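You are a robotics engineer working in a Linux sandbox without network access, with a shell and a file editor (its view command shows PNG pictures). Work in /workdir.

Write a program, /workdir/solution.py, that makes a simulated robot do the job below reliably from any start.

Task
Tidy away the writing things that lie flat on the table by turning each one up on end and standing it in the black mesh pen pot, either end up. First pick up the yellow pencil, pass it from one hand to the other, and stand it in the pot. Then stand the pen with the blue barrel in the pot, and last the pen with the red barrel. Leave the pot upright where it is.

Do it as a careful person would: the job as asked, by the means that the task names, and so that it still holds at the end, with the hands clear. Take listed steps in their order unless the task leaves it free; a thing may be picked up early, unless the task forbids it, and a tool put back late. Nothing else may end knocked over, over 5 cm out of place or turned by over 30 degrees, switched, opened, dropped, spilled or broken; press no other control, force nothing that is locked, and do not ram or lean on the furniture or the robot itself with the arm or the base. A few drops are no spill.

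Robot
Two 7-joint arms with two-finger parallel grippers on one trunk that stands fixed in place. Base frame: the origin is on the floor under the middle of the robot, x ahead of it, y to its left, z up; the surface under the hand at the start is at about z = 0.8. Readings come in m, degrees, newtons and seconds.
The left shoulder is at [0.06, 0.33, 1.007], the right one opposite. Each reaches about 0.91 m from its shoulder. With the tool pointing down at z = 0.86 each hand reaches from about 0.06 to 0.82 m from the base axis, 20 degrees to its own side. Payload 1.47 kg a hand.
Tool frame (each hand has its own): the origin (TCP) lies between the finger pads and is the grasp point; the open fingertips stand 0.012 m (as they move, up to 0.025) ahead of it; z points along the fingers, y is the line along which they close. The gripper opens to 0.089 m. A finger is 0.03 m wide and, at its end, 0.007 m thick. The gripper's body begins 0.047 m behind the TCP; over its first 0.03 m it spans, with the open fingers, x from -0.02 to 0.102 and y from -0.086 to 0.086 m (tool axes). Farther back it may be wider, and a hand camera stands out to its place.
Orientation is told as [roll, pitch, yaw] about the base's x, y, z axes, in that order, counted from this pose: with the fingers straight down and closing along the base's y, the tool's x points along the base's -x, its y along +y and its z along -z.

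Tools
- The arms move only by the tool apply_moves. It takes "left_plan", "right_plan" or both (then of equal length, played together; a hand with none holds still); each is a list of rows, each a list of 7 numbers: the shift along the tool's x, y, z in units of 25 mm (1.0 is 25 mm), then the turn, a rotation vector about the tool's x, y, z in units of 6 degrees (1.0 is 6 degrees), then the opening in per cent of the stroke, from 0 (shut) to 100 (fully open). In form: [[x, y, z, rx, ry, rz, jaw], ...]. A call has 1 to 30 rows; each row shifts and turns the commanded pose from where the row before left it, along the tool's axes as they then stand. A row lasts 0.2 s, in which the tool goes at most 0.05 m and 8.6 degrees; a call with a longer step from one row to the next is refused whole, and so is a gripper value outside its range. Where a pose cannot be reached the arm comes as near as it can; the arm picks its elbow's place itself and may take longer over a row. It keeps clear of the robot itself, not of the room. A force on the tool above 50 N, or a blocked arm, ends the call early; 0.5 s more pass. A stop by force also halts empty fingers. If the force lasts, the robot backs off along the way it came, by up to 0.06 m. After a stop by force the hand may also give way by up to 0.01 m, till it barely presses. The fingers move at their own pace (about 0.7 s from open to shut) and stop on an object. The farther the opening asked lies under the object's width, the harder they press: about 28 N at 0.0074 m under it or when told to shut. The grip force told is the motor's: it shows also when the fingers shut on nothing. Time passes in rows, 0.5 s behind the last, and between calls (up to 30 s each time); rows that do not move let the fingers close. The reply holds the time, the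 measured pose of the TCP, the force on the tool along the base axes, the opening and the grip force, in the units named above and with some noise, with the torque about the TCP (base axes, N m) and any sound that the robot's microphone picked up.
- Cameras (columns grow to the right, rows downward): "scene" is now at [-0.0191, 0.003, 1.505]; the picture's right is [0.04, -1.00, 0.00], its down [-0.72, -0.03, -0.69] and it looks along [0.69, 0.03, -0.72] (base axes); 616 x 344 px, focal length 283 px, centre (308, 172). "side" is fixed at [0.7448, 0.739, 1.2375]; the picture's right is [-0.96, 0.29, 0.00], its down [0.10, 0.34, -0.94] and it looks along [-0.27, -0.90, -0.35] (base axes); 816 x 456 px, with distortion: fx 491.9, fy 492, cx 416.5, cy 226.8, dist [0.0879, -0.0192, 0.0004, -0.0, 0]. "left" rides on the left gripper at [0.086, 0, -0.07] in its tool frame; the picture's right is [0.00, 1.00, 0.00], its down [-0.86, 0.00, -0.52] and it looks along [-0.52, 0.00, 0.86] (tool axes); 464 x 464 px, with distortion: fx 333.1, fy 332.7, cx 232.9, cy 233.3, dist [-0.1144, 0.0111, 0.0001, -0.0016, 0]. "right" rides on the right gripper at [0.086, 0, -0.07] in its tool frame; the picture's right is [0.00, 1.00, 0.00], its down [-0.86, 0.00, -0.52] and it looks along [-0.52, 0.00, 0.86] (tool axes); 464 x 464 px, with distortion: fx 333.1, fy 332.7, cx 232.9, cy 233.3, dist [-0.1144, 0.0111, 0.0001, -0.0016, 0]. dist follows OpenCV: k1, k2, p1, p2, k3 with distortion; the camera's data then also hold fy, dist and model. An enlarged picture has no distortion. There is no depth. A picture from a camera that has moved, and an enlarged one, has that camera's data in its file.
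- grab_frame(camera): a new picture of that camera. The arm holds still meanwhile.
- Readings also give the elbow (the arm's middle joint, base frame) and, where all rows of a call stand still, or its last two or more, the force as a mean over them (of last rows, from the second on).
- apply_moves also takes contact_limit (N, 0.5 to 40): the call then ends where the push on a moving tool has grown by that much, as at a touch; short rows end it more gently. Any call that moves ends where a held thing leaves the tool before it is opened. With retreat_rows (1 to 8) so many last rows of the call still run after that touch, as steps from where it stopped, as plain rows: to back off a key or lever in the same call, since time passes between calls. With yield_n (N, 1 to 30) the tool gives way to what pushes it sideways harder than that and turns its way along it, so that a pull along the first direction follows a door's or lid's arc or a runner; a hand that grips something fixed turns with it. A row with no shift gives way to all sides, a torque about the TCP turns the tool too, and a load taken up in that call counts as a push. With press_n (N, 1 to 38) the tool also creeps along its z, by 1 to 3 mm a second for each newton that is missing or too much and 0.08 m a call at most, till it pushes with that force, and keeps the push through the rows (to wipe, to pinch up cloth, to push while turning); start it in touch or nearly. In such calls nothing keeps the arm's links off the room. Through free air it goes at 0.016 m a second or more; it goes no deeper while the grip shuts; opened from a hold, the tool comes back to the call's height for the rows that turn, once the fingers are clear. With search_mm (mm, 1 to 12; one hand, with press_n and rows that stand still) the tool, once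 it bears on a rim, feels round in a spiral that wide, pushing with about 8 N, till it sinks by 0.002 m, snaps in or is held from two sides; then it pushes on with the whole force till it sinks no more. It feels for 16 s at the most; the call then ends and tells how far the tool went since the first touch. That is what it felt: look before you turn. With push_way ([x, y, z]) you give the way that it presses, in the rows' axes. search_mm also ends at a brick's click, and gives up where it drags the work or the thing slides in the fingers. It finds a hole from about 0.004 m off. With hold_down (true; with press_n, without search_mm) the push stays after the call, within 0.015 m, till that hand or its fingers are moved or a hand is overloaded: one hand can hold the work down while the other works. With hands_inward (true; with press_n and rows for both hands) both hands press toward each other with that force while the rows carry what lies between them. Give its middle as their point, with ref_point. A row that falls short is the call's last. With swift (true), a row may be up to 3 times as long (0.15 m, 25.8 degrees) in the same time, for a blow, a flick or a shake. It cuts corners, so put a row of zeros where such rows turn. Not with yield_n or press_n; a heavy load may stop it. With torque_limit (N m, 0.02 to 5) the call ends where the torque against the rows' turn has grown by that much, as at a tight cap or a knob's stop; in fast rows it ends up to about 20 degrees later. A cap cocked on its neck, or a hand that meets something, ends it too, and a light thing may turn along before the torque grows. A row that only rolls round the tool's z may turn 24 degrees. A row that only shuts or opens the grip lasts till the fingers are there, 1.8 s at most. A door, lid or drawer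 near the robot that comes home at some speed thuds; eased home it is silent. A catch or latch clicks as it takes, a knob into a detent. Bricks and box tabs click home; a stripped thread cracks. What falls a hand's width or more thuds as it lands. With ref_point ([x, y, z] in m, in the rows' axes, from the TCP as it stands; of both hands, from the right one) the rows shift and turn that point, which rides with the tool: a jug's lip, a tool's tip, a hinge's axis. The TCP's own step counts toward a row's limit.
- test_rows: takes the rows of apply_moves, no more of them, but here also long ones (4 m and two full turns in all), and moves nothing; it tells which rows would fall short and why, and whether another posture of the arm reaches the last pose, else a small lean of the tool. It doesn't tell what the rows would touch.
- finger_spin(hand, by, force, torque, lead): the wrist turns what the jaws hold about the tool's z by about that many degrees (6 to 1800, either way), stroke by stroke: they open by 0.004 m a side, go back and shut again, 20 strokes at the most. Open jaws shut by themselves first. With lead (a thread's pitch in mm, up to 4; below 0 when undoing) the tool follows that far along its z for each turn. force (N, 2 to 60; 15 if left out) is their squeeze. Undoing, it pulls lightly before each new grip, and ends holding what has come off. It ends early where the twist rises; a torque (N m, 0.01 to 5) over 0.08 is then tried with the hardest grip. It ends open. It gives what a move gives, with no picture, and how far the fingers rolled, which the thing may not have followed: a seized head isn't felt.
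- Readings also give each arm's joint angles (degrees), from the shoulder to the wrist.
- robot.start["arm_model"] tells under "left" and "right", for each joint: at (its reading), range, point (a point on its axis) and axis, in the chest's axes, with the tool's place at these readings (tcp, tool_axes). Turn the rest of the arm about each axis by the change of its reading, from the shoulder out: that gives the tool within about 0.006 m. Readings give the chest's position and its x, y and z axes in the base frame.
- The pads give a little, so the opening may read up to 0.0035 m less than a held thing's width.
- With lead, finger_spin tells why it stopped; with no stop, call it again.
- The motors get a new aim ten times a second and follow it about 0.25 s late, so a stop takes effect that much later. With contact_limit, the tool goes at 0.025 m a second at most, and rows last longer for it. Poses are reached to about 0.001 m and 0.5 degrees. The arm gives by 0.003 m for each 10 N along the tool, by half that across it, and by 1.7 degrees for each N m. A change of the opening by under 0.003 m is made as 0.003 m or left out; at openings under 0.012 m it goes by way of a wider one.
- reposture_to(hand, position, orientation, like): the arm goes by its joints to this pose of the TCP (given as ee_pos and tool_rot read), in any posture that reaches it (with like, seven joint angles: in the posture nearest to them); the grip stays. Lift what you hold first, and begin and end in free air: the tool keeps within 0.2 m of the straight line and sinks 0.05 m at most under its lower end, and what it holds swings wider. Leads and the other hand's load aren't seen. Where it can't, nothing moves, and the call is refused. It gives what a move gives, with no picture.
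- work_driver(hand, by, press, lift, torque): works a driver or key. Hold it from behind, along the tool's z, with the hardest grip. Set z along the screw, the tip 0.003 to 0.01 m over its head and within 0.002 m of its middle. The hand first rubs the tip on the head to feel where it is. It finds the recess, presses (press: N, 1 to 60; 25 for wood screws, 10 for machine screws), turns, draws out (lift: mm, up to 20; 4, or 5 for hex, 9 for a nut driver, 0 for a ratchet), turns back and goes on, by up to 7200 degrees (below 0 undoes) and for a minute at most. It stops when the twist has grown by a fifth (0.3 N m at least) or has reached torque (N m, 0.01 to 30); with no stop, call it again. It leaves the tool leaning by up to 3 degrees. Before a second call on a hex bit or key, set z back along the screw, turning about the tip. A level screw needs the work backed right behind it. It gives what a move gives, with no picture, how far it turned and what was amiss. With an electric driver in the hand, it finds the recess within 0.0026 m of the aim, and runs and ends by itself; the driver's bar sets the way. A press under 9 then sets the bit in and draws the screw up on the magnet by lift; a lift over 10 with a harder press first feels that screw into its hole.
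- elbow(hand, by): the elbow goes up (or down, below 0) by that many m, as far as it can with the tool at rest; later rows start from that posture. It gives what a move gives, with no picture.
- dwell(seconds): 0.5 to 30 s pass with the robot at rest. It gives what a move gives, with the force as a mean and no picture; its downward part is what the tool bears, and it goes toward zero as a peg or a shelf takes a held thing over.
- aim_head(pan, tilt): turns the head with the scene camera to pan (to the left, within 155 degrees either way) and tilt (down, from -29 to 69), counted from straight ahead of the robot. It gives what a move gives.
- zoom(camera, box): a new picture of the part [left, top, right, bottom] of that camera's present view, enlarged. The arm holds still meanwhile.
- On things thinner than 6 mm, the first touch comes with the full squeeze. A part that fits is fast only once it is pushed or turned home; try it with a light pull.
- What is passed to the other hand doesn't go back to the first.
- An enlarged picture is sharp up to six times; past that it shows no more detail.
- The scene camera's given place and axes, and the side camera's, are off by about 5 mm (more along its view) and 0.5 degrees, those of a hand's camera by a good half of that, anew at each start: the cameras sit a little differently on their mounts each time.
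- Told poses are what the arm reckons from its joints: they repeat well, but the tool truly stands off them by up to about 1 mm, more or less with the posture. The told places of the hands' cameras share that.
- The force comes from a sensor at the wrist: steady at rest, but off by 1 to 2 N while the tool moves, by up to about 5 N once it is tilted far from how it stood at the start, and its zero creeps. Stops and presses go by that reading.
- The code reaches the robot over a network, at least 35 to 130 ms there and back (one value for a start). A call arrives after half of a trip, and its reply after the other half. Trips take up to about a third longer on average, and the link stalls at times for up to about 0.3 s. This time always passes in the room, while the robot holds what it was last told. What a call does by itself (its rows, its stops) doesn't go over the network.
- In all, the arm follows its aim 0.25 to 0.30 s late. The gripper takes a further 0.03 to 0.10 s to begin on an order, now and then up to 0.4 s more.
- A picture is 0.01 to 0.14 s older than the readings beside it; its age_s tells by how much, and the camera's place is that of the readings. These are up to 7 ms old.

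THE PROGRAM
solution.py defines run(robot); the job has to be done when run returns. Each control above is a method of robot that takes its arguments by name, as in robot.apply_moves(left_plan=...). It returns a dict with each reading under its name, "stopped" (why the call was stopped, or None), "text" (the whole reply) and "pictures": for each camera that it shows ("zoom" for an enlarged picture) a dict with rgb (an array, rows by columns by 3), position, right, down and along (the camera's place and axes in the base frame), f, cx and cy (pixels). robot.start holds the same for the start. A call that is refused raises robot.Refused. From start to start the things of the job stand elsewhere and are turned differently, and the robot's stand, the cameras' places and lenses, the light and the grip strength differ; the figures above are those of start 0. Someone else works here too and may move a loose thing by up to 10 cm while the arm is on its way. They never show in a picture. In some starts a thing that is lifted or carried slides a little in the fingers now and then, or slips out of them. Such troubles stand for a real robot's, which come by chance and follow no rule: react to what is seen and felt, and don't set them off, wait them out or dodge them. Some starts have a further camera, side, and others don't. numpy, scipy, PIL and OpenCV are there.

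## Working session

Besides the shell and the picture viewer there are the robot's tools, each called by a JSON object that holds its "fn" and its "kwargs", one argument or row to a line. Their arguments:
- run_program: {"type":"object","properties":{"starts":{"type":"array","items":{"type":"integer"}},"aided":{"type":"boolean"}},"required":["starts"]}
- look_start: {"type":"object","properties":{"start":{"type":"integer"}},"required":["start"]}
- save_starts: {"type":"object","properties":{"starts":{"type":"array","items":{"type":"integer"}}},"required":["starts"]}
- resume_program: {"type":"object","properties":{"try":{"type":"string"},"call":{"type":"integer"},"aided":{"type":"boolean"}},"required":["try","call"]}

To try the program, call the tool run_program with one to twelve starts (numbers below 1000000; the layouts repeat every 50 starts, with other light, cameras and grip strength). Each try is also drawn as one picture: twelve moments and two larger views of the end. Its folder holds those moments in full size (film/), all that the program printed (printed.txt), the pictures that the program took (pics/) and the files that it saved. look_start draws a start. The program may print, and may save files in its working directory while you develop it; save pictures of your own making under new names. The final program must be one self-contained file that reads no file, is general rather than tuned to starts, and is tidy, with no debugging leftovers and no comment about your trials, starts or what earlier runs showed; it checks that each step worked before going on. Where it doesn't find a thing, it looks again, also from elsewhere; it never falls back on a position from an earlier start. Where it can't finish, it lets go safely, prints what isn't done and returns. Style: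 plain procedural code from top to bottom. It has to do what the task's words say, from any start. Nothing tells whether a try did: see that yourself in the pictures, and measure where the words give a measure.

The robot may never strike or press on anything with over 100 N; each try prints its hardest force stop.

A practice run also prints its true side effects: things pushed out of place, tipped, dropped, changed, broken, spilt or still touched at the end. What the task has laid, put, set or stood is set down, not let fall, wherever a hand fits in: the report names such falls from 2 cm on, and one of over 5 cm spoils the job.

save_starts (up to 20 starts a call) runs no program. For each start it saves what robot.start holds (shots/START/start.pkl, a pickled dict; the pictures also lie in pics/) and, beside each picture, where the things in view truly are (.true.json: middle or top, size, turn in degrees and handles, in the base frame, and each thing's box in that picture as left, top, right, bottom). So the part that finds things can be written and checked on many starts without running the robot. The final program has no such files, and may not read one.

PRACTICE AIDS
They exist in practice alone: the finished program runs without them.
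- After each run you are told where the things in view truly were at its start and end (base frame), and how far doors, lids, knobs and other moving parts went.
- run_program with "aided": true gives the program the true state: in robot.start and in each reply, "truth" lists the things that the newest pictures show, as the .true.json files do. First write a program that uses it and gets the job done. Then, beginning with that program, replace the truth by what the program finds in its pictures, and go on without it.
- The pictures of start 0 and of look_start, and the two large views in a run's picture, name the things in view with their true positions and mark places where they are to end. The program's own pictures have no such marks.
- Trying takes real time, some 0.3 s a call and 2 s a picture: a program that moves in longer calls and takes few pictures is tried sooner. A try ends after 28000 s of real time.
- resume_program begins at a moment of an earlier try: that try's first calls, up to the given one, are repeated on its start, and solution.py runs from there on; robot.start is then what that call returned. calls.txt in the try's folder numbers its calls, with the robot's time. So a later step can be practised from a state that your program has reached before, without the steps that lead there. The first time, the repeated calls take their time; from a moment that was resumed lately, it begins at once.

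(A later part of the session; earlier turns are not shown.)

```bash
cd /workdir && python3 dev/brief.py 023 | head -80; wc -l src/*.py dev/wrap.py; cat dev/build.sh
```

```text
023_start136 P:gripL1 P:gripL0 pass1 STOP31:pass_over:the held thing |slipP left hand. P:gripR1 P:gripR0 pass1 st2 st1 rel8 B:gripL3 B:gripL1 st5 SLID(-5.5,0) st4 SLID(-6.25,1) st4 rel9 R:gripR1 R:gripR0 st5 st5 rel12 |OK
023_start150 P:gripR1 P:gripR0 pass1 st1 st0 rel6 B:gripR2 B:gripR1 st6 st5 rel17 R:gripL1 R:gripL0 st5 SLID(-5,1) st5 rel7 |OK
023_start151 P:shiftL7 P:shiftL6 P:shiftL6 P:shiftL6 LAY P:gripL1 P:gripL0 pass1 SLID(-3.25,0) st2 STOP74:bring_over_pot:the held thing |slipP right hand. P:gripR3 P:gripR2 st2 st1 rel8 B:rakeL6 B:rakeL5 MOVED:bluebal B:gripL1 B:gripL0 st5 st4 rel6 R:gripL3 R:gripL4 st7 st6 rel7 |OK
023_start152 P:gripL2 P:gripL1 pass1 REPO st1 STOP47:bring_over_pot:the held thing |slipP right hand. P:gripR1 P:gripR0 st1 STOP66:bring_over_pot:the held thing |slipP right hand. P:gripR5 P:gripR4 st2 st1 rel9 B:gripR2 B:gripR1 st6 st5 rel8 R:gripL1 R:gripL0 st5 st5 rel17 |OK
023_start153 P:gripL1 P:gripL0 pass1 st2 st1 rel12 B:gripR2 B:gripR1 st6 st5 rel9 R:gripL1 R:gripL0 st7 st5 rel16 |OK
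023_start154 P:gripL2 P:gripL2 pass2 st1 st0 rel10 B:gripL2 B:gripL1 st6 st5 st5 rel12 R:gripR1 R:gripR0 st6 st5 rel12 |OK
023_start155 P:gripL5 P:gripL6 P:gripL6 pass2 REPO st2 STOP52:bring_over_pot:the held thing |slipP right hand. P:gripR1 P:gripR0 SLID(-10.25,0) HOLDERR6 st2 STOP72:bring_over_pot:the held thing |slipP right hand. P:gripR1 P:gripR0 st2 st1 rel7 B:gripR2 B:gripR1 st6 st5 rel18 R:gripL1 R:gripL1 st7 st6 rel16 |OK
023_start156 P:gripL1 P:gripL0 pass1 STOP36:pass_over:the held thing |slipP left hand. P:gripL1 P:gripL1 pass1 st2 SLID(0.25,-5) st1 rel3 B:gripL2 B:gripL1 st5 st4 rel7 R:gripL1 R:gripL0 st6 st4 rel11 |OK
023_start157 P:gripR1 P:gripR0 pass1 st1 st0 rel6 B:gripR1 B:gripR0 st5 st4 rel7 R:gripR1 R:gripR0 st6 st5 rel12 |OK
023_start158 P:gripL5 P:gripL4 pass2 st1 st0 rel8 B:rakeR11 B:rakeR8 B:rakeR8 MOVED:bluebal B:gripR1 B:gripR0 st5 st4 rel8 R:gripR1 R:gripR1 st6 st5 rel22 |OK
023_start159 P:gripL1 P:gripL0 pass1 STOP38:pass_over:the held thing |slipP left hand. P:gripR1 REPO P:gripR0 pass1 st3 st2 rel8 B:gripR1 B:gripR0 st6 SLID(-4,0) st4 SLID(-4,0) st4 rel12 R:gripL2 R:gripL1 st6 st5 rel21 |OK
023_start180 P:gripL1 P:gripL0 pass1 st1 st0 rel8 B:shiftR12 B:shiftR12 LAY B:gripR1 B:gripR0 st5 st4 rel8 R:gripR1 R:gripR1 st6 st5 rel17 |OK
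  107 src/00_head.py
  265 src/10_see.py
  389 src/20_plan.py
  507 src/30_act.py
   60 dev/wrap.py
 1328 total
cd /workdir; cat src/*.py dev/wrap.py > solution.py; python3 -m py_compile solution.py
```

```bash
cd /workdir && cat src/00_head.py src/10_see.py
```

```text
"""Stand the pencil (passed from hand to hand), the blue pen and the red pen in the mesh pot.

A writing thing is called a stick here; its pose is its middle and the way to its point.
It is gripped near one end by a tilted hand, with its long part in view of the hand's camera.
Half a turn of the wrist then hangs it upright, so that it can be lowered into the pot.
Lengths are in m; angles are in degrees unless they come from np.radians.
"""
import itertools

import cv2
import numpy as np
from scipy.spatial.transform import Rotation

TABLE_Z = 0.8
UP = np.array([0.0, 0.0, 1.0])
TOOL_DOWN = np.diag([-1.0, 1.0, -1.0])
SIDE = {"left": 1.0, "right": -1.0}
OTHER = {"left": "right", "right": "left"}

STROKE = 0.089
FINGER_END = 0.025
FINGER_HALF = 0.015
FINGER_THICK = 0.007
PAD_CORNER = np.array([-0.01, 0.0, 0.02])           # about where the pads hold a stick
CAMERA_PLACE = np.array([0.086, 0.0, -0.07])
CAMERA_TILT = 31                                    # of its view, toward the fingers
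CAMERA_CLEAR_VIEW = np.array([-0.4, 0.0, 0.92])     # from a hand's camera, past the fingertips

POT_RADIUS = 0.039
POT_HEIGHT = 0.098
POT_FLOOR = 0.004

ELBOW_STRAIGHT = 35                     # the elbow joint's angle when the arm is all but stretched
UPPER_ARM = np.array([0.15, 0.37])      # about where the left upper arm is, seen from above, when parked
BOX_MARGIN = 0.02                       # kept round tall things, whose place is known only roughly
TILTS = {25: 0.5, 35: 0.0, 45: 0.3}     # tilts of the hand against a stick, and their costs
TAKE_DEPTH = 0.012                      # how deep the taking hand's pads reach round the pencil
TAKE_OPENING = 0.032
LET_GO = 0.020                          # the opening that frees a stick in the pot
SET_GAPS = (0.005, 0.010)               # between a stick's foot and the pot's floor as it is let go
HOVER = POT_HEIGHT + 0.015              # the way down from over the rim
RAKE_OPENING = 0.05                     # while one finger draws a stick along the table
RAKE_STROKES = (-0.08, -0.04, 0.04, 0.08)
DETOUR_COST = 6.0                       # of moving a stick into the open before gripping it

# Ways to set a stick in the pot: how far from the middle it meets the floor and the rim's level,
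# both counted the way it leans, and the cost. The first ones lean it on the rim, where it stays put.
SETTINGS = np.array([(0.008, 0.029, 0.0), (0.016, 0.029, 0.3), (0.023, 0.029, 0.8),
                     (-0.005, 0.005, 1.5), (-0.022, -0.016, 2.0)])

# The desk's cluttered ends, as boxes (lowest and highest corner) that the arms stay out of.
DESK_ENDS = [np.array([[0.2, 0.66, TABLE_Z], [1.2, 1.2, TABLE_Z + 0.24]]),
             np.array([[0.2, -1.2, TABLE_Z], [1.2, -0.6, TABLE_Z + 0.1]])]

# Stretches along each stick, counted from its middle toward its point: its ends, the coloured barrel,
# its white lettering and the black rubber. "holds" are the places, near either end, where it is gripped.
# "edge" is the share of its full colour below which the barrel is taken to have ended.
PEN = {"radius": 0.005, "ends": (-0.072, 0.065), "barrel": (-0.063, 0.014), "lettering": (-0.028, 0.001),
       "rubber": (0.016, 0.050), "holds": (-0.050, 0.041), "edge": 0.33}
STICKS = {
    "pencil": {"radius": 0.004, "ends": (-0.086, 0.086), "barrel": (-0.062, 0.072),
               "ferrule": -0.069, "cone": 0.076, "holds": (-0.052, 0.055), "edge": 0.52},
    "blue pen": PEN,
    "red pen": PEN,
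}


# ---------------------------------------------------------------- geometry

def unit(v):
    return v / np.maximum(np.linalg.norm(v, axis=-1, keepdims=True), 1e-9)


def level(angle):
    """Horizontal unit vectors at these angles (radians) from straight ahead."""
    return np.stack([np.cos(angle), np.sin(angle), np.zeros_like(angle)], axis=-1)


def turn(axis, degrees):
    """Rotation matrices about the x, y or z axis."""
    vectors = np.radians(degrees)[..., None] * np.eye(3)["xyz".index(axis)]
    return Rotation.from_rotvec(vectors).as_matrix()


def turned(matrices, vectors):
    return np.einsum("...ij,...j->...i", matrices, vectors)


def every(*choices):
    """All combinations of the choices, one to a row."""
    return np.stack(np.meshgrid(*choices, indexing="ij"), axis=-1).reshape(-1, len(choices))


def climb(score, guesses, step, keep=3):
    """Refine the best few guesses on ever finer grids; return the winner and its score."""
    scores = np.concatenate([score(guesses[i:i + 2000]) for i in range(0, len(guesses), 2000)])
    around = every(*[(0, -1, 1, -0.5, 0.5)] * len(step)) * step
    results = []
    for best in guesses[np.argsort(-scores)[:keep]]:
        for scale in (1, 1, 0.5, 0.5, 0.25, 0.12):
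            near = best + around * scale
            values = score(near)
            best = near[values.argmax()]
        results.append((best, values.max()))
    return max(results, key=lambda result: result[1])


# ---------------------------------------------------------------- pictures

def project(view, points):
    """Pixel columns and rows of points in the base frame."""
    seen = (points - view["position"]) @ np.array([view["right"], view["down"], view["along"]]).T
    depth = np.maximum(seen[..., 2], 1e-3)
    return (view["cx"] + view["f"] * seen[..., 0] / depth,
            view["cy"] + view["f"] * seen[..., 1] / depth)


def on_level(view, columns, rows, height):
    """Where the rays through these pixels come down to a height."""
    rays = (np.outer(columns - view["cx"], view["right"]) + np.outer(rows - view["cy"], view["down"])
            + view["f"] * view["along"])
    return view["position"] + rays * ((height - view["position"][2]) / np.minimum(rays[:, 2:], -1))


def sample(view, layer, points):
    """A layer's values at the points; NaN outside the picture."""
    columns, rows = (a.reshape(len(points), -1).astype(np.float32) for a in project(view, points))
    values = cv2.remap(view[layer], columns, rows, cv2.INTER_LINEAR, borderValue=np.nan)
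    return values.reshape(points.shape[:-1])


def with_layers(picture):
    """The picture with layers that tell how much each pixel has of each thing's colour."""
    red, green, blue = cv2.split(cv2.GaussianBlur(picture["rgb"].astype(np.float32), (0, 0), 0.7))
    total = red + green + blue + 30
    most, least = np.max([red, green, blue], axis=0) + 12, np.min([red, green, blue], axis=0) + 12
    redness = (red - (green + blue) / 2) / total
    desk = redness[(redness > 0.1) & (np.abs(green - blue) < 0.06 * total)]
    desk_redness = np.float32(np.median(desk) if len(desk) > 0.1 * redness.size else 0.22)
    yellowness = (np.minimum(red, green) - blue) / total
    return {**picture,
            "pencil": np.clip((yellowness - 0.04) / 0.18, 0, 1),
            "blue pen": np.clip(((blue - np.maximum(red, 1.3 * green)) / total + 0.02) / 0.18, 0, 1),
            "red pen": np.clip((redness - desk_redness - 3 * np.maximum(yellowness - 0.05, 0)) / 0.18, -0.2, 1.5),
            "teal": (np.minimum(green, blue) - red) / total,
            "black": 1.5 * least / most - np.log(most),
            "rubber": 1.5 * (np.minimum(green, blue) + 12) / most - np.log(red + 12),
            "redness": redness}


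def camera_shift(view, tcp, axes):
    """How far a hand's camera sits from its told place, from the outline of the open fingers."""
    outline, outward = [], []
    for side, t in itertools.product((-1, 1), np.linspace(0, 1, 12)):
        outline += [(0.0150, side * 0.0507, 0.006 - 0.010 * t), (0.0135, side * (0.0465 + 0.003 * t), 0.0112),
                    (0.010 - 0.020 * t, side * 0.0444, 0.0108), (-0.0142, side * 0.0444, 0.006 - 0.020 * t)]
        outward += [(0, side, 0), (0.7, 0, 0.7), (0, -side, 0), (0, -side, 0)]
    outline, outward = tcp + np.array(outline) @ axes.T, np.array(outward) @ axes.T

    def score(shifts):
        points = outline - shifts[:, None]
        steps = [sample(view, "black", points - gap * outward) - sample(view, "black", points + gap * outward)
                 for gap in (0.0004, 0.001, 0.0025)]
        return np.nan_to_num(np.tanh(steps)).mean(axis=(0, 2))

    span = np.arange(-0.012, 0.0121, 0.002)
    best, value = climb(score, every(span, span, span), [0.0015] * 3, keep=5)
    note("camera", best, value)
    return best @ axes, value


def ridge(view, layer, points, across, radius, floor=-np.inf):
    """By how much a layer is higher on a rod, highlights and lettering apart, than on both sides of it."""
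    def at(offsets):
        return np.max([sample(view, layer, points + offset * across) for offset in offsets], axis=0)

    half = radius * np.array([0.25, 0.6])
    beside = np.mean([at([radius + gap, -radius - gap]) for gap in (0.0005, 0.003)], axis=0)
    return (at(half) + at(-half)) / 2 - np.maximum(beside, floor)


def stretch_seen(view, name, part, middles, ways):
    """How well the picture shows a stick's barrel or rubber at each pose: from about 0 to 1.

    What lies outside the picture counts a little, so that its border is not taken for an end."""
    radius, (start, end) = STICKS[name]["radius"], STICKS[name][part]
    across = unit(np.cross(ways, middles - view["position"]))[:, None]
    skin = middles[:, None] + 0.8 * radius * np.cross(ways[:, None], across)
    gaps = np.array([0.001, 0.0025, 0.005])
    places = np.concatenate([np.linspace(start + 0.002, end - 0.002, 12),
                             start + gaps, end - gaps, start - gaps, end + gaps])
    weights = np.repeat([0.75 / 12, 0.25 / 6, -0.25 / 6], [12, 6, 6])
    seen = ridge(view, name if part == "barrel" else part, skin + places[:, None] * ways[:, None], across, radius + 0.0007)
    return np.nan_to_num(np.tanh(1.5 * np.maximum(seen, 0)), nan=0.3) @ weights


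def sides_seen(view, name, middles, ways):
    """How sharply the picture shows the long sides of a stick's barrel and rubber at each pose."""
    stick = STICKS[name]
    across = unit(np.cross(ways, middles - view["position"]))[:, None]
    steps = []
    for (part, layer), side in itertools.product((("barrel", name), ("rubber", "black")), (-1, 1)):
        if part in stick:
            points = middles[:, None] + np.arange(*stick[part], 0.003)[:, None] * ways[:, None]
            inner, outer = (sample(view, layer, points + side * (stick["radius"] + gap) * across)
                            for gap in (-0.0015, 0.0012))
            steps.append(np.clip(np.nan_to_num(inner - outer), 0, 1.5))
    return np.hstack(steps).mean(axis=1)


def find_lying(view, name):
    """The pose of a stick that lies on the table, or None."""
    height = TABLE_Z + STICKS[name]["radius"]
    start, end = STICKS[name]["barrel"]
    cell = 0.0025
    xs, ys = np.arange(0.2, 1.0, cell), np.arange(-0.65, 0.7, cell)
    grid = every(xs, ys, [height]).reshape(len(xs), len(ys), 3)
    colour = np.clip(np.nan_to_num(sample(view, name, grid)), 0, 1)
    thin = cv2.morphologyEx(cv2.blur(colour, (3, 3)), cv2.MORPH_TOPHAT, np.ones((11, 11)))
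    guesses = []
    for angle in np.radians(np.arange(0, 180, 5)):
        half = np.int32(np.round((end - start) / 2 / cell * level(angle)[1::-1]))
        bar = cv2.line(np.zeros((61, 61), np.float32), 30 - half, 30 + half, 1.0)
        along = cv2.filter2D(thin, -1, bar / bar.sum())
        for spot in grid[(along > 0.25) & (along == cv2.dilate(along, np.ones((21, 21))))]:
            guesses += [[*(spot - (start + end) / 2 * level(way))[:2], way] for way in (angle, angle + np.pi)]
    if not guesses:
        return None

    def poses(rows):
        return np.insert(rows[..., :2], 2, height, axis=-1), level(rows[..., 2])

    def score(rows):
        middles, ways = poses(rows)
        barrel = stretch_seen(view, name, "barrel", middles, ways)
        if "rubber" in STICKS[name]:
            rubber = stretch_seen(view, name, "rubber", middles, ways)
            return np.maximum(barrel, 0) ** 0.7 * np.maximum(rubber, 0) ** 0.3
        ferrule, cone = (sample(view, "redness", middles + STICKS[name][part] * ways + 0.003 * UP) for part in ("ferrule", "cone"))
        return barrel * (1 + np.clip(np.nan_to_num(cone - ferrule), -0.1, 0.1))

    best, value = climb(score, np.array(guesses), [0.004, 0.004, 0.04], keep=5)
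    note("lying", name, best, value)
    return poses(best) if value > 0.45 else None


def find_held(view, held, tcp, tool, side_views=()):
    """A held stick's pose in the tool frame, which may have slid or swung between the pads; or None.

    The pose is fitted to the barrel's two ends in the hand's own picture; under its lettering and in the
    fingers' shade the barrel may run on unseen. Pictures from the side tell a swing from a slide."""
    name, middle, way = held
    stick = STICKS[name]
    camera = (view["position"] - tcp) @ tool
    ahead = np.sign(way @ [1, 0, 1])
    grip = (PAD_CORNER - middle) @ way

    def skin(middles, ways, places):
        facing = 0.8 * stick["radius"] * ahead * np.cross([0, 1, 0], ways)
        return (middles + facing)[..., None, :] + places[:, None] * ways[..., None, :]

    def bearing(points):
        return np.arctan2((points - camera)[..., 0], (points - camera)[..., 2])

    places = np.arange(-0.14, 0.14, 0.0005)
    shaded = ahead * (places - grip) < 0.02
    skews = np.linspace(-0.06, 0.06, 25)
    lines = skin(middle, way, places) * [1, 0, 1] + np.outer(skews, places - grip)[..., None] * [0, 1, 0]
    colours = np.clip(ridge(view, name, tcp + lines @ tool.T, tool[:, 1], stick["radius"], floor=0), 0, 1)
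    clearest = np.nansum(colours, axis=1).argmax()
    colour = colours[clearest]
    full = np.sort(np.nan_to_num(colour))[-60]
    excess = np.nan_to_num(colour - full * np.where(shaded, 0.25, stick["edge"]))
    lettered = np.searchsorted(stick.get("lettering", ()), places) == 1
    gain = np.cumsum(np.where(lettered, np.maximum(excess, 0.1 * excess), excess))
    last = np.argmax(gain - np.minimum.accumulate(gain))
    first = last - np.argmin(gain[last::-1])
    seen = bearing(skin(middle, way, places[[first, last]]))
    weights = np.array([0.4, 1.0])[::int(ahead)] * np.isfinite(colour.take([first - 3, last + 3], mode="clip"))

    swings, slides = np.arange(-30, 30.1, 0.25), np.arange(-0.03, 0.0301, 0.0005)
    swing, slide = every(swings, slides).T
    ways = unit(turn("y", swing) @ (way * [1, 0, 1]) + [0, skews[clearest], 0])
    middles = (middle + grip * way) * [1, 0, 1] + (slide - grip)[:, None] * ways
    per_slide = (bearing(skin(middle, way, places[[first, last]] + ahead * 0.001)) - seen) / 0.001
    beyond = (bearing(skin(middles, ways, np.array(stick["barrel"]))) - seen) / per_slide
    misfit = np.abs(np.clip(beyond, np.where(shaded[[first, last]], -0.004, -0.016), 0.016)) @ weights
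    cost = misfit + 0.25 * np.abs(slide) + 0.0004 * np.abs(swing)
    likely = np.arange(len(swings)) * len(slides) + cost.reshape(len(swings), -1).argmin(axis=1)
    for side_view in side_views:
        sight = unit(tcp - side_view["position"])
        offsets = np.outer(np.linspace(-0.007, 0.007, 29), unit(np.cross(tool @ way, sight)))
        shown = [sides_seen(side_view, name, shifted, ways[likely] @ tool.T)
                 for shifted in tcp + offsets[:, None] + middles[likely] @ tool.T]
        cost[likely] -= 0.3 * max(abs(sight @ tool[:, 1]) - 0.3, 0) ** 2 * np.max(shown, axis=0)
    best = likely[cost[likely].argmin()]
    note("held", name, "full", full, "ends", places[[first, last]] - stick["barrel"], "swing", swing[best], "slide", slide[best], "skew", skews[clearest], "misfit", misfit[best], "cost", cost[best])
    return (name, middles[best], ways[best]) if full > 0.2 and misfit[best] < 0.008 else None


def find_standing(views, name, pot, least):
    """The pose of a stick that has its foot on the pot's floor and its top out of the rim, or None."""
    back, point = STICKS[name]["ends"]
    span = np.arange(-0.032, 0.033, 0.008)
    spots = every(span, span)
    spots = spots[np.linalg.norm(spots, axis=1) < 0.035]
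    tops = np.vstack([spots, 0.033 * level(np.radians(np.arange(0, 360, 8)))[:, :2]])
    guesses = np.array([[*foot, *top] for foot in spots for top in tops])
    found = []
    for sign, low in ((1, -back), (-1, point)):

        def poses(rows):
            feet = pot + np.insert(rows[..., :2], 2, POT_FLOOR, axis=-1)
            rising = unit(pot + np.insert(rows[..., 2:], 2, POT_HEIGHT, axis=-1) - feet)
            return feet + low * rising, sign * rising

        def score(rows):
            outside = np.maximum(np.linalg.norm(rows.reshape(-1, 2, 2), axis=2) - 0.036, 0).sum(axis=1)
            return np.mean([stretch_seen(view, name, "barrel", *poses(rows)) for view in views], axis=0) - 50 * outside

        best, value = climb(score, guesses, [0.004] * 4)
        found.append((value, poses(best)))
        note("standing", name, best, value)
    value, pose = max(found, key=lambda result: result[0])
    return pose if value > least else None


def pot_likeness(view, feet):
    """How well the picture shows the pot's dark rim and floor, for each place of the pot."""
    spokes = level(np.linspace(0, 2 * np.pi, 32, endpoint=False))
    rim = feet[:, None] + POT_RADIUS * spokes + (POT_HEIGHT - 0.003) * UP
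    floor = feet[:, None] + POT_RADIUS * spokes + POT_FLOOR * UP
    across = unit(np.cross(np.cross(UP, spokes), rim - view["position"]))
    across *= 1 + 0.6 * np.abs(across[..., 2:])

    def darker(inside, outside):
        return sample(view, "black", inside) - sample(view, "black", outside)

    rim_seen = np.mean([np.tanh(2 * darker(rim + side * 0.001 * across, rim + side * 0.0035 * across))
                        for side in (-1, 1)], axis=0)
    floor_seen = 0.7 * np.clip(darker(floor - 0.005 * spokes, floor + 0.008 * spokes), -0.3, 0.5)
    seen = np.hstack([rim_seen, floor_seen])
    return 2 * np.nansum(seen, axis=1) / np.maximum(np.isfinite(seen).sum(axis=1), 40)


def find_pot(view, near=None, within=0.0, least=0.5):
    """The middle of the pot's foot, or None. It is sought near a place, or all over the table."""
    if near is None:
        guesses = every(np.arange(0.3, 0.95, 0.006), np.arange(-0.45, 0.45, 0.006))
    else:
        span = np.arange(-within, within, 0.002)
        guesses = near[:2] + every(span, span)
    best, score = climb(lambda rows: pot_likeness(view, np.insert(rows, 2, TABLE_Z, axis=1)),
                        guesses, [0.003, 0.003], keep=10)
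    note("pot", best, score)
    return np.append(best, TABLE_Z) if score > least else None


def find_lid(view):
    """A list that holds the box round the teal case with its upright lid, if that is in view."""
    count, labels, stats, _ = cv2.connectedComponentsWithStats(
        cv2.morphologyEx(np.uint8(view["teal"] > 0.12), cv2.MORPH_OPEN, np.ones((5, 5), np.uint8)))
    if count < 2 or stats[1:, cv2.CC_STAT_AREA].max() < 500:
        return []
    rows, columns = np.nonzero(labels == 1 + stats[1:, cv2.CC_STAT_AREA].argmax())
    spots = on_level(view, columns, rows, TABLE_Z + 0.015)
    front = np.percentile(spots[:, 0], 2)
    rays = spots - view["position"]
    face = view["position"] + rays * (front - view["position"][0]) / rays[:, :1]
    return [np.array([[front, face[:, 1].min(), TABLE_Z], [front + 0.3, *face[:, 1:].max(axis=0)]])]
```

```bash
cd /workdir && cat src/20_plan.py
```

```text
# ---------------------------------------------------------------- the arms and the room round them

def pose_of(job, hand):
    """The TCP and the tool's axes (as columns), from the latest readings."""
    rotation = Rotation.from_euler("xyz", job["now"][hand + "_tool_rot"], degrees=True)
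    return np.array(job["now"][hand + "_ee_pos"]), rotation.as_matrix() @ TOOL_DOWN


def turn_needed(job, hand, tools):
    """The angle between the hand as it stands and each of these tool axes."""
    return np.degrees(Rotation.from_matrix(pose_of(job, hand)[1].T @ tools).magnitude())


def arm_frames(job, hand, joints):
    """For rows of joint angles: each joint's point and axis, the TCP and the tool's axes."""
    model = job["arms"][hand]
    rotation = np.tile(np.array(job["now"]["chest axes"]).T, (len(joints), 1, 1))
    origin = np.array(job["now"]["chest position"])
    points, axes = [], []
    for angles, at, point, axis in zip(joints.T, model["at"], model["point"], model["axis"]):
        points.append(origin + rotation @ point)
        axes.append(rotation @ axis)
        rotation = rotation @ Rotation.from_rotvec(np.outer(angles - at, axis), degrees=True).as_matrix()
        origin = points[-1] - rotation @ point
    return (np.stack(points, axis=1), np.stack(axes, axis=1),
            origin + rotation @ model["tcp"], rotation @ np.array(model["tool_axes"]).T)


def postures(job, hand, tcps, tools):
    """Elbow-up joint angles for rows of tool poses, and how awkward each is (inf: out of reach)."""
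    model = job["arms"][hand]
    low, high = np.array(model["range"]).T
    low[3] = ELBOW_STRAIGHT
    reach = tcps - 0.25 * tools[:, :, 2] - model["point"][0]
    rest = np.tile([0.0, 10.0, -15.0, 90.0, 0.0, 70.0, 0.0], (len(tcps), 1))
    rest[:, 0] = 15 - SIDE[hand] * np.degrees(np.arctan2(reach[:, 1], reach[:, 0]))
    joints = rest.copy()
    for step in range(30):
        points, axes, tcp, tool = arm_frames(job, hand, joints)
        miss = np.hstack([tcps - tcp, 0.2 * (tools[:, :, 2] - tool[:, :, 2])])
        slopes = np.concatenate([np.cross(axes, tcp[:, None] - points),
                                 0.2 * np.cross(axes, tool[:, None, :, 2])], axis=2)
        jacobian = slopes.transpose(0, 2, 1)
        relax = np.radians(rest - joints) * (0.2 if step < 20 else 0.0)
        pull = np.linalg.solve(jacobian @ slopes + 1e-4 * np.eye(6), (miss - turned(jacobian, relax))[..., None])
        change = np.degrees(relax + turned(slopes, pull[..., 0]))
        change /= np.maximum(1, np.abs(change).max(axis=1, keepdims=True) / 20)
        joints = np.clip(joints + change, low, high)
    spin = np.arctan2(np.sum(np.cross(tool[:, :, 0], tools[:, :, 0]) * axes[:, 6], axis=1),
                      np.sum(tool[:, :, 0] * tools[:, :, 0], axis=1))
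    joints[:, 6] = (joints[:, 6] + np.degrees(spin) + 180) % 360 - 180
    to_other_arm = np.linalg.norm(points[:, 5, :2] - UPPER_ARM * [1, -SIDE[hand]], axis=1)
    excess = [(ELBOW_STRAIGHT + 15 - joints[:, 3]) / 15, (joints[:, 3] - 150) / 10,
              (np.abs(joints[:, 4]) - 70) / 25, (30 - joints[:, 5]) / 12,
              (np.abs(joints[:, 6]) - 140) / 12, (0.3 - to_other_arm) / 0.05]
    strain = np.sum(np.maximum(excess, 0) ** 2, axis=0)
    for tcp, tool in job["missed"][hand]:
        apart = np.linalg.norm(tcps - tcp, axis=1) + 0.2 * np.linalg.norm(tools[:, :, 2] - tool[:, 2], axis=1)
        strain += 3 * np.exp(-apart / 0.06)
    return joints, np.where(np.linalg.norm(miss, axis=1) < 0.001, strain, np.inf)


def stick_points(name, middle, way):
    """Points along a stick, from its back end to its point."""
    return middle[..., None, :] + np.linspace(*STICKS[name]["ends"], 15)[:, None] * way[..., None, :]


def hand_balls(opening, held=None):
    """Balls (x, y, z, radius; tool frame) that fill out a hand up to the wrist, and what it holds."""
    balls = [(0.092, 0, -0.082, 0.021), (0.055, 0, -0.107, 0.012), (-0.042, 0, -0.101, 0.027),
             (0, 0, -0.165, 0.043), (0, 0, -0.205, 0.046), (0, 0, -0.245, 0.052)]
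    for side in (-1, 1):
        pad = side * opening / 2
        balls += [(x, pad + side * 0.0035, z, 0.005) for x in (-0.011, 0, 0.011) for z in (0.021, 0.009, -0.006)]
        balls += [(0, pad + side * 0.007, 0.008, 0.007), (0, pad + side * 0.012, -0.021, 0.015),
                  (0, pad + side * 0.027, -0.035, 0.014), (0, pad + side * 0.042, -0.045, 0.012),
                  (0, side * 0.027, -0.068, 0.028), (0, 0, -0.068, 0.027),
                  (0, side * 0.020, -0.100, 0.034), (0, side * 0.010, -0.130, 0.039)]
    if held is not None:
        balls += [(*point, STICKS[held[0]]["radius"]) for point in stick_points(*held)]
    return np.array(balls)


def fixed_distance(job, points):
    """Distance from the points to the pot's wall and to the boxes."""
    offset = points - job["pot"]
    distances = [np.hypot(np.linalg.norm(offset[..., :2], axis=-1) - POT_RADIUS,
                          np.maximum(offset[..., 2] - POT_HEIGHT, 0)) - 0.002]
    margin = job["margin"] * np.clip(offset[..., 2] / 0.08, 0.1, 1)
    for low, high in DESK_ENDS + job["boxes"]:
        outside = np.maximum(low - points, points - high)
        distances.append(np.linalg.norm(np.maximum(outside, 0), axis=-1) + np.minimum(outside.max(axis=-1), 0) - margin)
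    return np.min(distances, axis=0)


def closer(job):
    """The job with half the margin round the boxes, for when nothing else will do."""
    return {**job, "margin": BOX_MARGIN / 2}


def distance_to(name, middle, way, points):
    """Distance from the points to one stick."""
    nearest = middle + np.clip((points - middle) @ way, *STICKS[name]["ends"])[..., None] * way
    return np.linalg.norm(points - nearest, axis=-1) - STICKS[name]["radius"]


def stick_distance(job, points, but=None):
    """Distance from the points to the sticks that are not in a hand."""
    poses = {**job["lying"], **job["standing"]}
    distances = [distance_to(name, *pose, points) for name, pose in poses.items() if name != but]
    return np.min([np.ones(points.shape[:-1]), *distances], axis=0)


def free_distance(job, points, but=None):
    return np.minimum(fixed_distance(job, points), stick_distance(job, points, but))


def assess(job, hand, tcps, tools, opening, held=None, but=None, in_transit=False):
    """For rows of tool poses: the arm's strain (inf: impossible), and the room round it and its load.

    In transit, the fingers keep off the table too, and everything keeps off the other hand."""
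    joints, strain = postures(job, hand, tcps, tools)
    balls = hand_balls(opening, held)
    points = arm_frames(job, hand, joints)[0]
    forearm = points[:, None, 5] + np.linspace(0, 0.6, 4)[:, None] * (points[:, None, 3] - points[:, None, 5])
    centres = np.concatenate([tcps[:, None] + turned(tools[:, None], balls[:, :3]), forearm], axis=1)
    radii = np.append(balls[:, 3], [0.06] * 4)
    over_table = np.where((radii > 0.02) | in_transit, centres[..., 2] - TABLE_Z, np.inf)
    distances = np.minimum(fixed_distance(job, centres), over_table)
    if in_transit:
        other = OTHER[hand]
        tcp, tool = pose_of(job, other)
        balls = hand_balls(job["now"][other + "_gripper_width"], job["held"].get(other))
        gaps = np.linalg.norm(centres[:, :, None] - tcp - balls[:, :3] @ tool.T, axis=-1) - balls[:, 3]
        distances = np.minimum(distances, gaps.min(axis=-1))
    room = (distances - radii).min(axis=1)
    return (np.where(room > 0.001, strain, np.inf),
            np.minimum(room, (stick_distance(job, centres, but) - radii).min(axis=1)))


def path_cost(job, hand, tcps, tools, offsets, opening, held=None, but=None):
    """The cost of each pose together with its way in, which leads through the offsets."""
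    stations = np.concatenate([tcps + offset for offset in offsets])
    strain, room = assess(job, hand, stations, np.tile(tools, (len(offsets), 1, 1)), opening, held, but)
    return strain.reshape(len(offsets), -1).max(axis=0) + tightness(room.reshape(len(offsets), -1).min(axis=0))


def tightness(room):
    return 8 * np.exp(-room / 0.008)


def spots_along(*corners):
    """Points about 3 cm apart along a line with corners, without its first."""
    return [spot for a, b in zip(corners, corners[1:])
            for spot in np.linspace(a, b, 1 + int(np.ceil(np.linalg.norm(b - a) / 0.03)))[1:]]


def plan_route(job, hand, tcp, tool):
    """The (TCP, axes) stations of the best way to a pose; none if every way is blocked or out of reach.

    Near either end, a way may be as tight as that end is."""
    start, start_tool = pose_of(job, hand)
    joints = np.array(job["now"][hand + "_joint angles"])
    (goal,), (goal_strain,) = postures(job, hand, tcp[None], tool[None])
    if not np.isfinite(goal_strain):
        return []
    count = 3 + int(max(np.linalg.norm(tcp - start) / 0.03, np.abs(goal - joints)[4:].max() / 7))
    turning = arm_frames(job, hand, np.linspace(joints, goal, count))[3]
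    turning[-1] = tool
    load = job["now"][hand + "_gripper_width"], job["held"].get(hand)
    ways = []
    for height, front in every(TABLE_Z + np.array([0, 0.15, 0.22, 0.3, 0.38]), (1.0, 0.68, 0.6, 0.52)):
        raised = [np.maximum(end, [-1, -1, height]) for end in (start, tcp)]
        drawn = [np.minimum(end, [front, 1, 2]) for end in raised]
        stations = ([(spot, start_tool) for spot in (start, *spots_along(start, raised[0], drawn[0]))]
                    + list(zip(np.linspace(*drawn, count), turning))[1:]
                    + [(spot, tool) for spot in spots_along(drawn[1], raised[1], tcp)])
        tcps, tools = (np.array(part) for part in zip(*stations))
        strain, room = assess(job, hand, tcps[1:], tools[1:], *load, in_transit=True)
        cost = (4 * np.exp(-room / 0.012).sum() + np.minimum(strain, 30).max() / 3
                + 2 * np.linalg.norm(np.diff(tcps, axis=0), axis=1).sum())
        ways.append((cost, tcps, tools, (height, front, room.min(), strain.max())))
    for cost, tcps, tools, dbg in sorted(ways, key=lambda way: way[0]):
        room = assess(closer(job), hand, tcps, tools, *load, in_transit=True)[1]
        near_start, near_goal = (np.linalg.norm(tcps - end, axis=1) < 0.07 for end in (start, tcp))
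        clear = room + 0.002 > np.minimum(near_start * min(room[0], 0), near_goal * min(room[-1], 0))
        in_reach = np.isfinite(postures(job, hand, tcps, tools)[1])
        if clear.all() and in_reach[in_reach.argmax():].all():
            note("travel", hand, tcp, goal, (cost, dbg))
            return list(zip(tcps, tools))[1:]
    note("NOWAY", hand, tcp, room[0], min(ways, key=lambda way: way[0])[3])
    return []


# ---------------------------------------------------------------- choosing poses

def stick_frames(ahead, away):
    """Tool axes of an untilted hand: x along the stick's long part, z away from the hand."""
    ahead, away = np.broadcast_arrays(ahead, away)
    return np.stack([ahead, np.cross(away, ahead), away], axis=-1)


def grip_points(tilts, depths):
    """Where a stick's axis crosses the pads (tool frame), so deep behind their foremost corner."""
    angles = np.radians(tilts)
    return np.stack([depths * np.sin(angles) - FINGER_HALF * np.clip(tilts / 15, -1, 1),
                     0 * angles, FINGER_END - depths * np.cos(angles)], axis=-1)


def in_tool(name, middle, way, tcp, tool):
    return name, (middle - tcp) @ tool, way @ tool


def long_part(held):
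    """Of a held stick: the hand's tilt against it, and its far end in the tool frame."""
    name, middle, way = held
    back, point = (middle + end * way for end in STICKS[name]["ends"])
    foot, ahead = (point, way) if way @ [1, 0, 1] > 0 else (back, -way)
    return np.degrees(np.arctan2(ahead[2], ahead[0])), foot


def changing(job, hand, tools):
    """A small cost for turning the hand, so that a second look does not upset a good choice."""
    return np.minimum(turn_needed(job, hand, tools) / 30, 1.0)


def plan_stand(job, hand, held):
    """The best pose to stand a held stick in the pot. Early sticks lean away, out of the later ones' way."""
    tilt, foot = long_part(held)
    heading, bearing, setting, gap = every(SIDE[hand] * np.arange(-45, 91, 15), np.arange(0, 360, 30),
                                           range(len(SETTINGS)), SET_GAPS).T
    at_floor, at_rim, price = SETTINGS[setting.astype(int)].T
    forward, outward = level(np.radians(heading)), level(np.radians(bearing))
    rising = unit((at_rim - at_floor)[:, None] * outward + (POT_HEIGHT - POT_FLOOR) * UP)
    frames = stick_frames(-rising, unit(np.cross(rising, np.cross(forward, rising))))
    tools = frames @ turn("y", tilt)
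    spots = at_floor[:, None] * outward + (POT_FLOOR + gap)[:, None] * UP
    tcps = job["pot"] + spots - tools @ foot
    heights = np.linspace(0, HOVER, 5)[:, None] * UP
    body = tcps[:, None] + turned(tools[:, None], stick_points(*held))
    room = stick_distance(job, body[:, :, None] + np.linspace(0, HOVER, 12)[:, None] * UP).min(axis=(1, 2))
    to_come = len(STICKS) - 1 - len(job["standing"])
    cost = path_cost(job, hand, tcps, tools, heights, LET_GO) + 0.5 * tightness(room - STICKS[held[0]]["radius"])
    cost += price + 200 * (gap - SET_GAPS[0]) + 0.4 * to_come ** 2 * (1 - outward[:, 0]) + changing(job, hand, tools)
    cost += 3 * (fixed_distance(job, job["pot"] + 0.06 * outward + 0.15 * UP) < 0)
    for spot in job["blocked"]:
        cost += 4 * np.exp(-np.linalg.norm(spots - spot, axis=1) / 0.012)
    best = cost.argmin()
    return {"cost": cost[best], "spot": spots[best], "frame": frames[best],
            "dbg": (heading[best], bearing[best], setting[best], 1000 * gap[best], room[best] - STICKS[held[0]]["radius"])}


def plan_grasp(job, hand, name, middle, way, tilt_costs, anyhow=False):
    """The best grip on a lying stick. With anyhow, it need only serve to shift it along the table."""
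    stick = STICKS[name]
    rolls = (-8, -4, 0, 4, 8) if anyhow else (-4, 0, 4)
    inward = np.arange(-0.01, 0.1, 0.015) if anyhow else (0,)
    sign, tilt, roll, inward = every((1, -1), list(tilt_costs), rolls, inward).T
    places = np.where(sign > 0, *stick["holds"]) + sign * inward
    tools = stick_frames(sign[:, None] * way, -UP) @ turn("x", roll) @ turn("y", tilt)
    plans = []
    for play, price in ((0.018, 0.0), (0.010, 0.5)):
        opening = 2 * stick["radius"] + 0.002 + play
        depths = stick["radius"] - (opening / 2 + FINGER_THICK) * np.abs(np.sin(np.radians(roll)))
        tcps = middle + places[:, None] * way - turned(tools, grip_points(tilt, depths))
        cost = path_cost(job, hand, tcps, tools, np.outer((0, 0.03, 0.06, 0.1, 0.14), UP), opening, but=name)
        cost += np.array([tilt_costs[t] for t in tilt]) + price + 0.3 * (sign < 0) + changing(job, hand, tools)
        cost += 6 * (1 - depths / stick["radius"])
        best = cost.argmin()
        plans.append({"cost": cost[best], "hand": hand, "tcp": tcps[best], "tool": tools[best],
                      "opening": opening, "kind": "shift" if anyhow else "grip", "way_out": UP,
                      "held": in_tool(name, middle, way, tcps[best], tools[best]),
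                      "dbg": (sign[best], tilt[best], roll[best], inward[best], play)})
    return cheapest(plans)


def plan_rake(job, hand, name, middle, way, picker):
    """The best way to draw a stick sideways to where the picker can grip it, with one finger set down behind it."""
    stroke, heading, tilt, place, behind = every(RAKE_STROKES, np.arange(0, 360, 15), (-40, -30, -15, 15, 30, 45, 55, 63),
                                                 (-0.045, 0, 0.045), (0.011, 0.015, 0.019, 0.023)).T
    strokes = stroke[:, None] * np.cross(UP, way)
    pulls = unit(strokes)
    tools = turn("z", heading) @ stick_frames(way, -UP) @ turn("y", tilt)
    far_pad = -np.sign(np.sum(tools[:, :, 1] * pulls, axis=1) + 1e-6) * RAKE_OPENING / 2
    corners = grip_points(tilt, 0.003) + np.outer(far_pad, [0, 1, 0])
    touches = middle + place[:, None] * way
    tcps = touches - STICKS[name]["radius"] * UP - behind[:, None] * pulls - turned(tools, corners)
    balls = hand_balls(RAKE_OPENING)
    play = (distance_to(name, middle, way, tcps[:, None] + turned(tools[:, None], balls[:, :3])) - balls[:, 3]).min(axis=1)
    gain = crowding(job, picker, name, touches) - crowding(job, picker, name, touches + strokes)
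    ways_out = tools[:, :, 2] / tools[:, 2:, 2]
    overhang = np.maximum(np.sum(ways_out * pulls, axis=1), 0)
    cost = 3 - gain + 3 * overhang ** 2 + 10 * np.abs(place) + changing(job, hand, tools)
    cost += np.where((play > 0.003) & (gain > 0), 0.2 * tightness(play), np.inf)
    fit = np.isfinite(cost)
    offsets = [0.06 * ways_out[fit], 0, strokes[fit] / 2, strokes[fit] + 0.015 * pulls[fit]]
    cost[fit] += path_cost(job, hand, tcps[fit], tools[fit], offsets, RAKE_OPENING, but=name)
    best = cost.argmin()
    return {"cost": cost[best], "hand": hand, "tcp": tcps[best], "tool": tools[best], "opening": RAKE_OPENING,
            "kind": "rake", "way_out": ways_out[best], "stroke": strokes[best], "dbg": (stroke[best], heading[best], tilt[best], place[best], behind[best], play[best], gain[best], np.isfinite(cost).sum())}


def crowding(job, hand, name, spots):
    """How bad these spots are for gripping a stick: hemmed in, or too far from or near to the arm."""
    reach = np.linalg.norm((spots - job["arms"][hand]["point"][0])[..., :2], axis=-1)
    return 40 * (np.maximum(0.1 - free_distance(job, spots, name), 0)
                 + np.maximum(reach - 0.62, 0) + np.maximum(0.45 - spots[..., 0], 0))


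def plan_lay(job, hand):
    """The pose that lays the held stick down in the open, where it is easy to grip anew."""
    held = name, middle, way = job["held"][hand]
    tcp, tool = pose_of(job, hand)
    x, y, heading = every(np.arange(0.48, 0.7, 0.05), SIDE[hand] * np.arange(-0.05, 0.26, 0.05), np.arange(0, 360, 30)).T
    middles = np.column_stack([x, y, 0 * x + TABLE_Z + STICKS[name]["radius"]])
    frames = stick_frames(level(np.radians(heading)), -UP)
    tools = frames @ turn("y", long_part(held)[0])
    tcps = middles - tools @ middle
    later = []
    for flip in (0, 180):
        grips = frames @ turn("z", flip)
        later.append(path_cost(job, hand, middles - 0.05 * grips[:, :, 0] + 0.025 * UP, grips @ turn("y", 35), [0], 0.03))
    cost = path_cost(job, hand, tcps, tools, [0, 0.05 * UP], 0.03, held) + np.min(later, axis=0)
    cost += 5 * np.linalg.norm(tcps - tcp, axis=1) + turn_needed(job, hand, tools) / 90
    cost += crowding(job, hand, name, stick_points(name, middles, frames[:, :, 0])).max(axis=1)
    best = cost.argmin()
    return tcps[best], tools[best]


def plan_view(job, hand, target):
    """A pose from which the hand's camera looks steeply down at a point from close by."""
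    heading, tilt, distance = every(np.arange(0, 360, 20), (-40, -25, -12, 0, 15, 30), (0.28, 0.35, 0.45)).T
    tools = stick_frames(level(np.radians(heading)), -UP) @ turn("y", tilt)
    tcps = target - turned(tools, CAMERA_PLACE + distance[:, None] * CAMERA_CLEAR_VIEW)
    strain, room = assess(job, hand, tcps, tools, STROKE)
    slant = np.linalg.norm((tools @ CAMERA_CLEAR_VIEW)[:, :2], axis=1)
    cost = (strain + tightness(room - 0.02) + 10 * distance + 4 * slant + turn_needed(job, hand, tools) / 180
            + 2 * np.linalg.norm(tcps - pose_of(job, hand)[0], axis=1))
    best = cost.argmin()
    return {"cost": cost[best], "hand": hand, "tcp": tcps[best], "tool": tools[best]}


def cheapest(plans):
    return min(plans, key=lambda plan: plan["cost"])


def standing_costs(job, hands, name):
    """For each hand and each tilt of its grip, how much harder it is to stand the stick than at best."""
    costs = {hand: {} for hand in hands}
    for hand, tilt in itertools.product(hands, TILTS):
        way = turn("y", -tilt)[:, 0]
        middle = grip_points(tilt, STICKS[name]["radius"]) - STICKS[name]["holds"][0] * way
        costs[hand][tilt] = TILTS[tilt] + min(plan_stand(job, hand, (name, middle, way))["cost"], 50)
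    least = min(min(by_tilt.values()) for by_tilt in costs.values())
    return {hand: {tilt: cost - least for tilt, cost in by_tilt.items()} for hand, by_tilt in costs.items()}


def taking_pose(name, middle, way, giver_tcp, giver_tool, tilts):
    """The pose that takes a stick by the end which the other hand leaves free, pads parallel to its pads."""
    toward = np.sign(np.sum((giver_tcp - middle) * way, axis=-1))
    ahead = toward[..., None] * way
    tools = stick_frames(ahead, np.cross(giver_tool[..., 1], ahead)) @ turn("y", tilts)
    places = np.where(toward > 0, *STICKS[name]["holds"])
    return middle + places[..., None] * way - turned(tools, grip_points(tilts, TAKE_DEPTH)), tools


def plan_pass(job, giver, tilt_costs):
    """Where the giving hand offers its stick, and at which tilt the other hand takes it."""
    held = name, middle, way = job["held"][giver]
    x, y, z, heading, tilt = every((0.48, 0.56), (-0.15, 0, 0.15), TABLE_Z + np.array([0.08, 0.16]),
                                   -SIDE[giver] * np.array([70, 90, 110]), list(tilt_costs)).T
    middles = np.column_stack([x, y, z])
    tools = stick_frames(level(np.radians(heading)), -UP) @ turn("y", long_part(held)[0])
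    tcps = middles - tools @ middle
    taker_tcps, taker_tools = taking_pose(name, middles, tools @ way, tcps, tools, tilt)
    balls = hand_balls(TAKE_OPENING)
    between = ((tcps[:, None] + turned(tools[:, None], balls[:, :3]))[:, None]
               - (taker_tcps[:, None] + turned(taker_tools[:, None], balls[:, :3]))[:, :, None])
    room = (np.linalg.norm(between, axis=-1) - balls[:, 3] - balls[:, 3, None]).min(axis=(1, 2))
    cost = (path_cost(job, giver, tcps, tools, [0, -0.06 * tools[:, :, 2]], TAKE_OPENING, held)
            + path_cost(job, OTHER[giver], taker_tcps, taker_tools, [0, -0.06 * taker_tools[:, :, 2]], TAKE_OPENING)
            + tightness(room) + np.array([tilt_costs[t] for t in tilt]) + 5 * (z - TABLE_Z) + np.abs(y)
            + np.exp(-free_distance(job, stick_points(name, middles, tools @ way) * [1, 1, 0]
                                    + TABLE_Z * UP).min(axis=1) / 0.04))
    best = cost.argmin()
    return {"cost": cost[best], "tcp": tcps[best], "tool": tools[best], "tilt": tilt[best],
            "dbg": (x[best], y[best], z[best], heading[best], tilt[best], room[best])}
```

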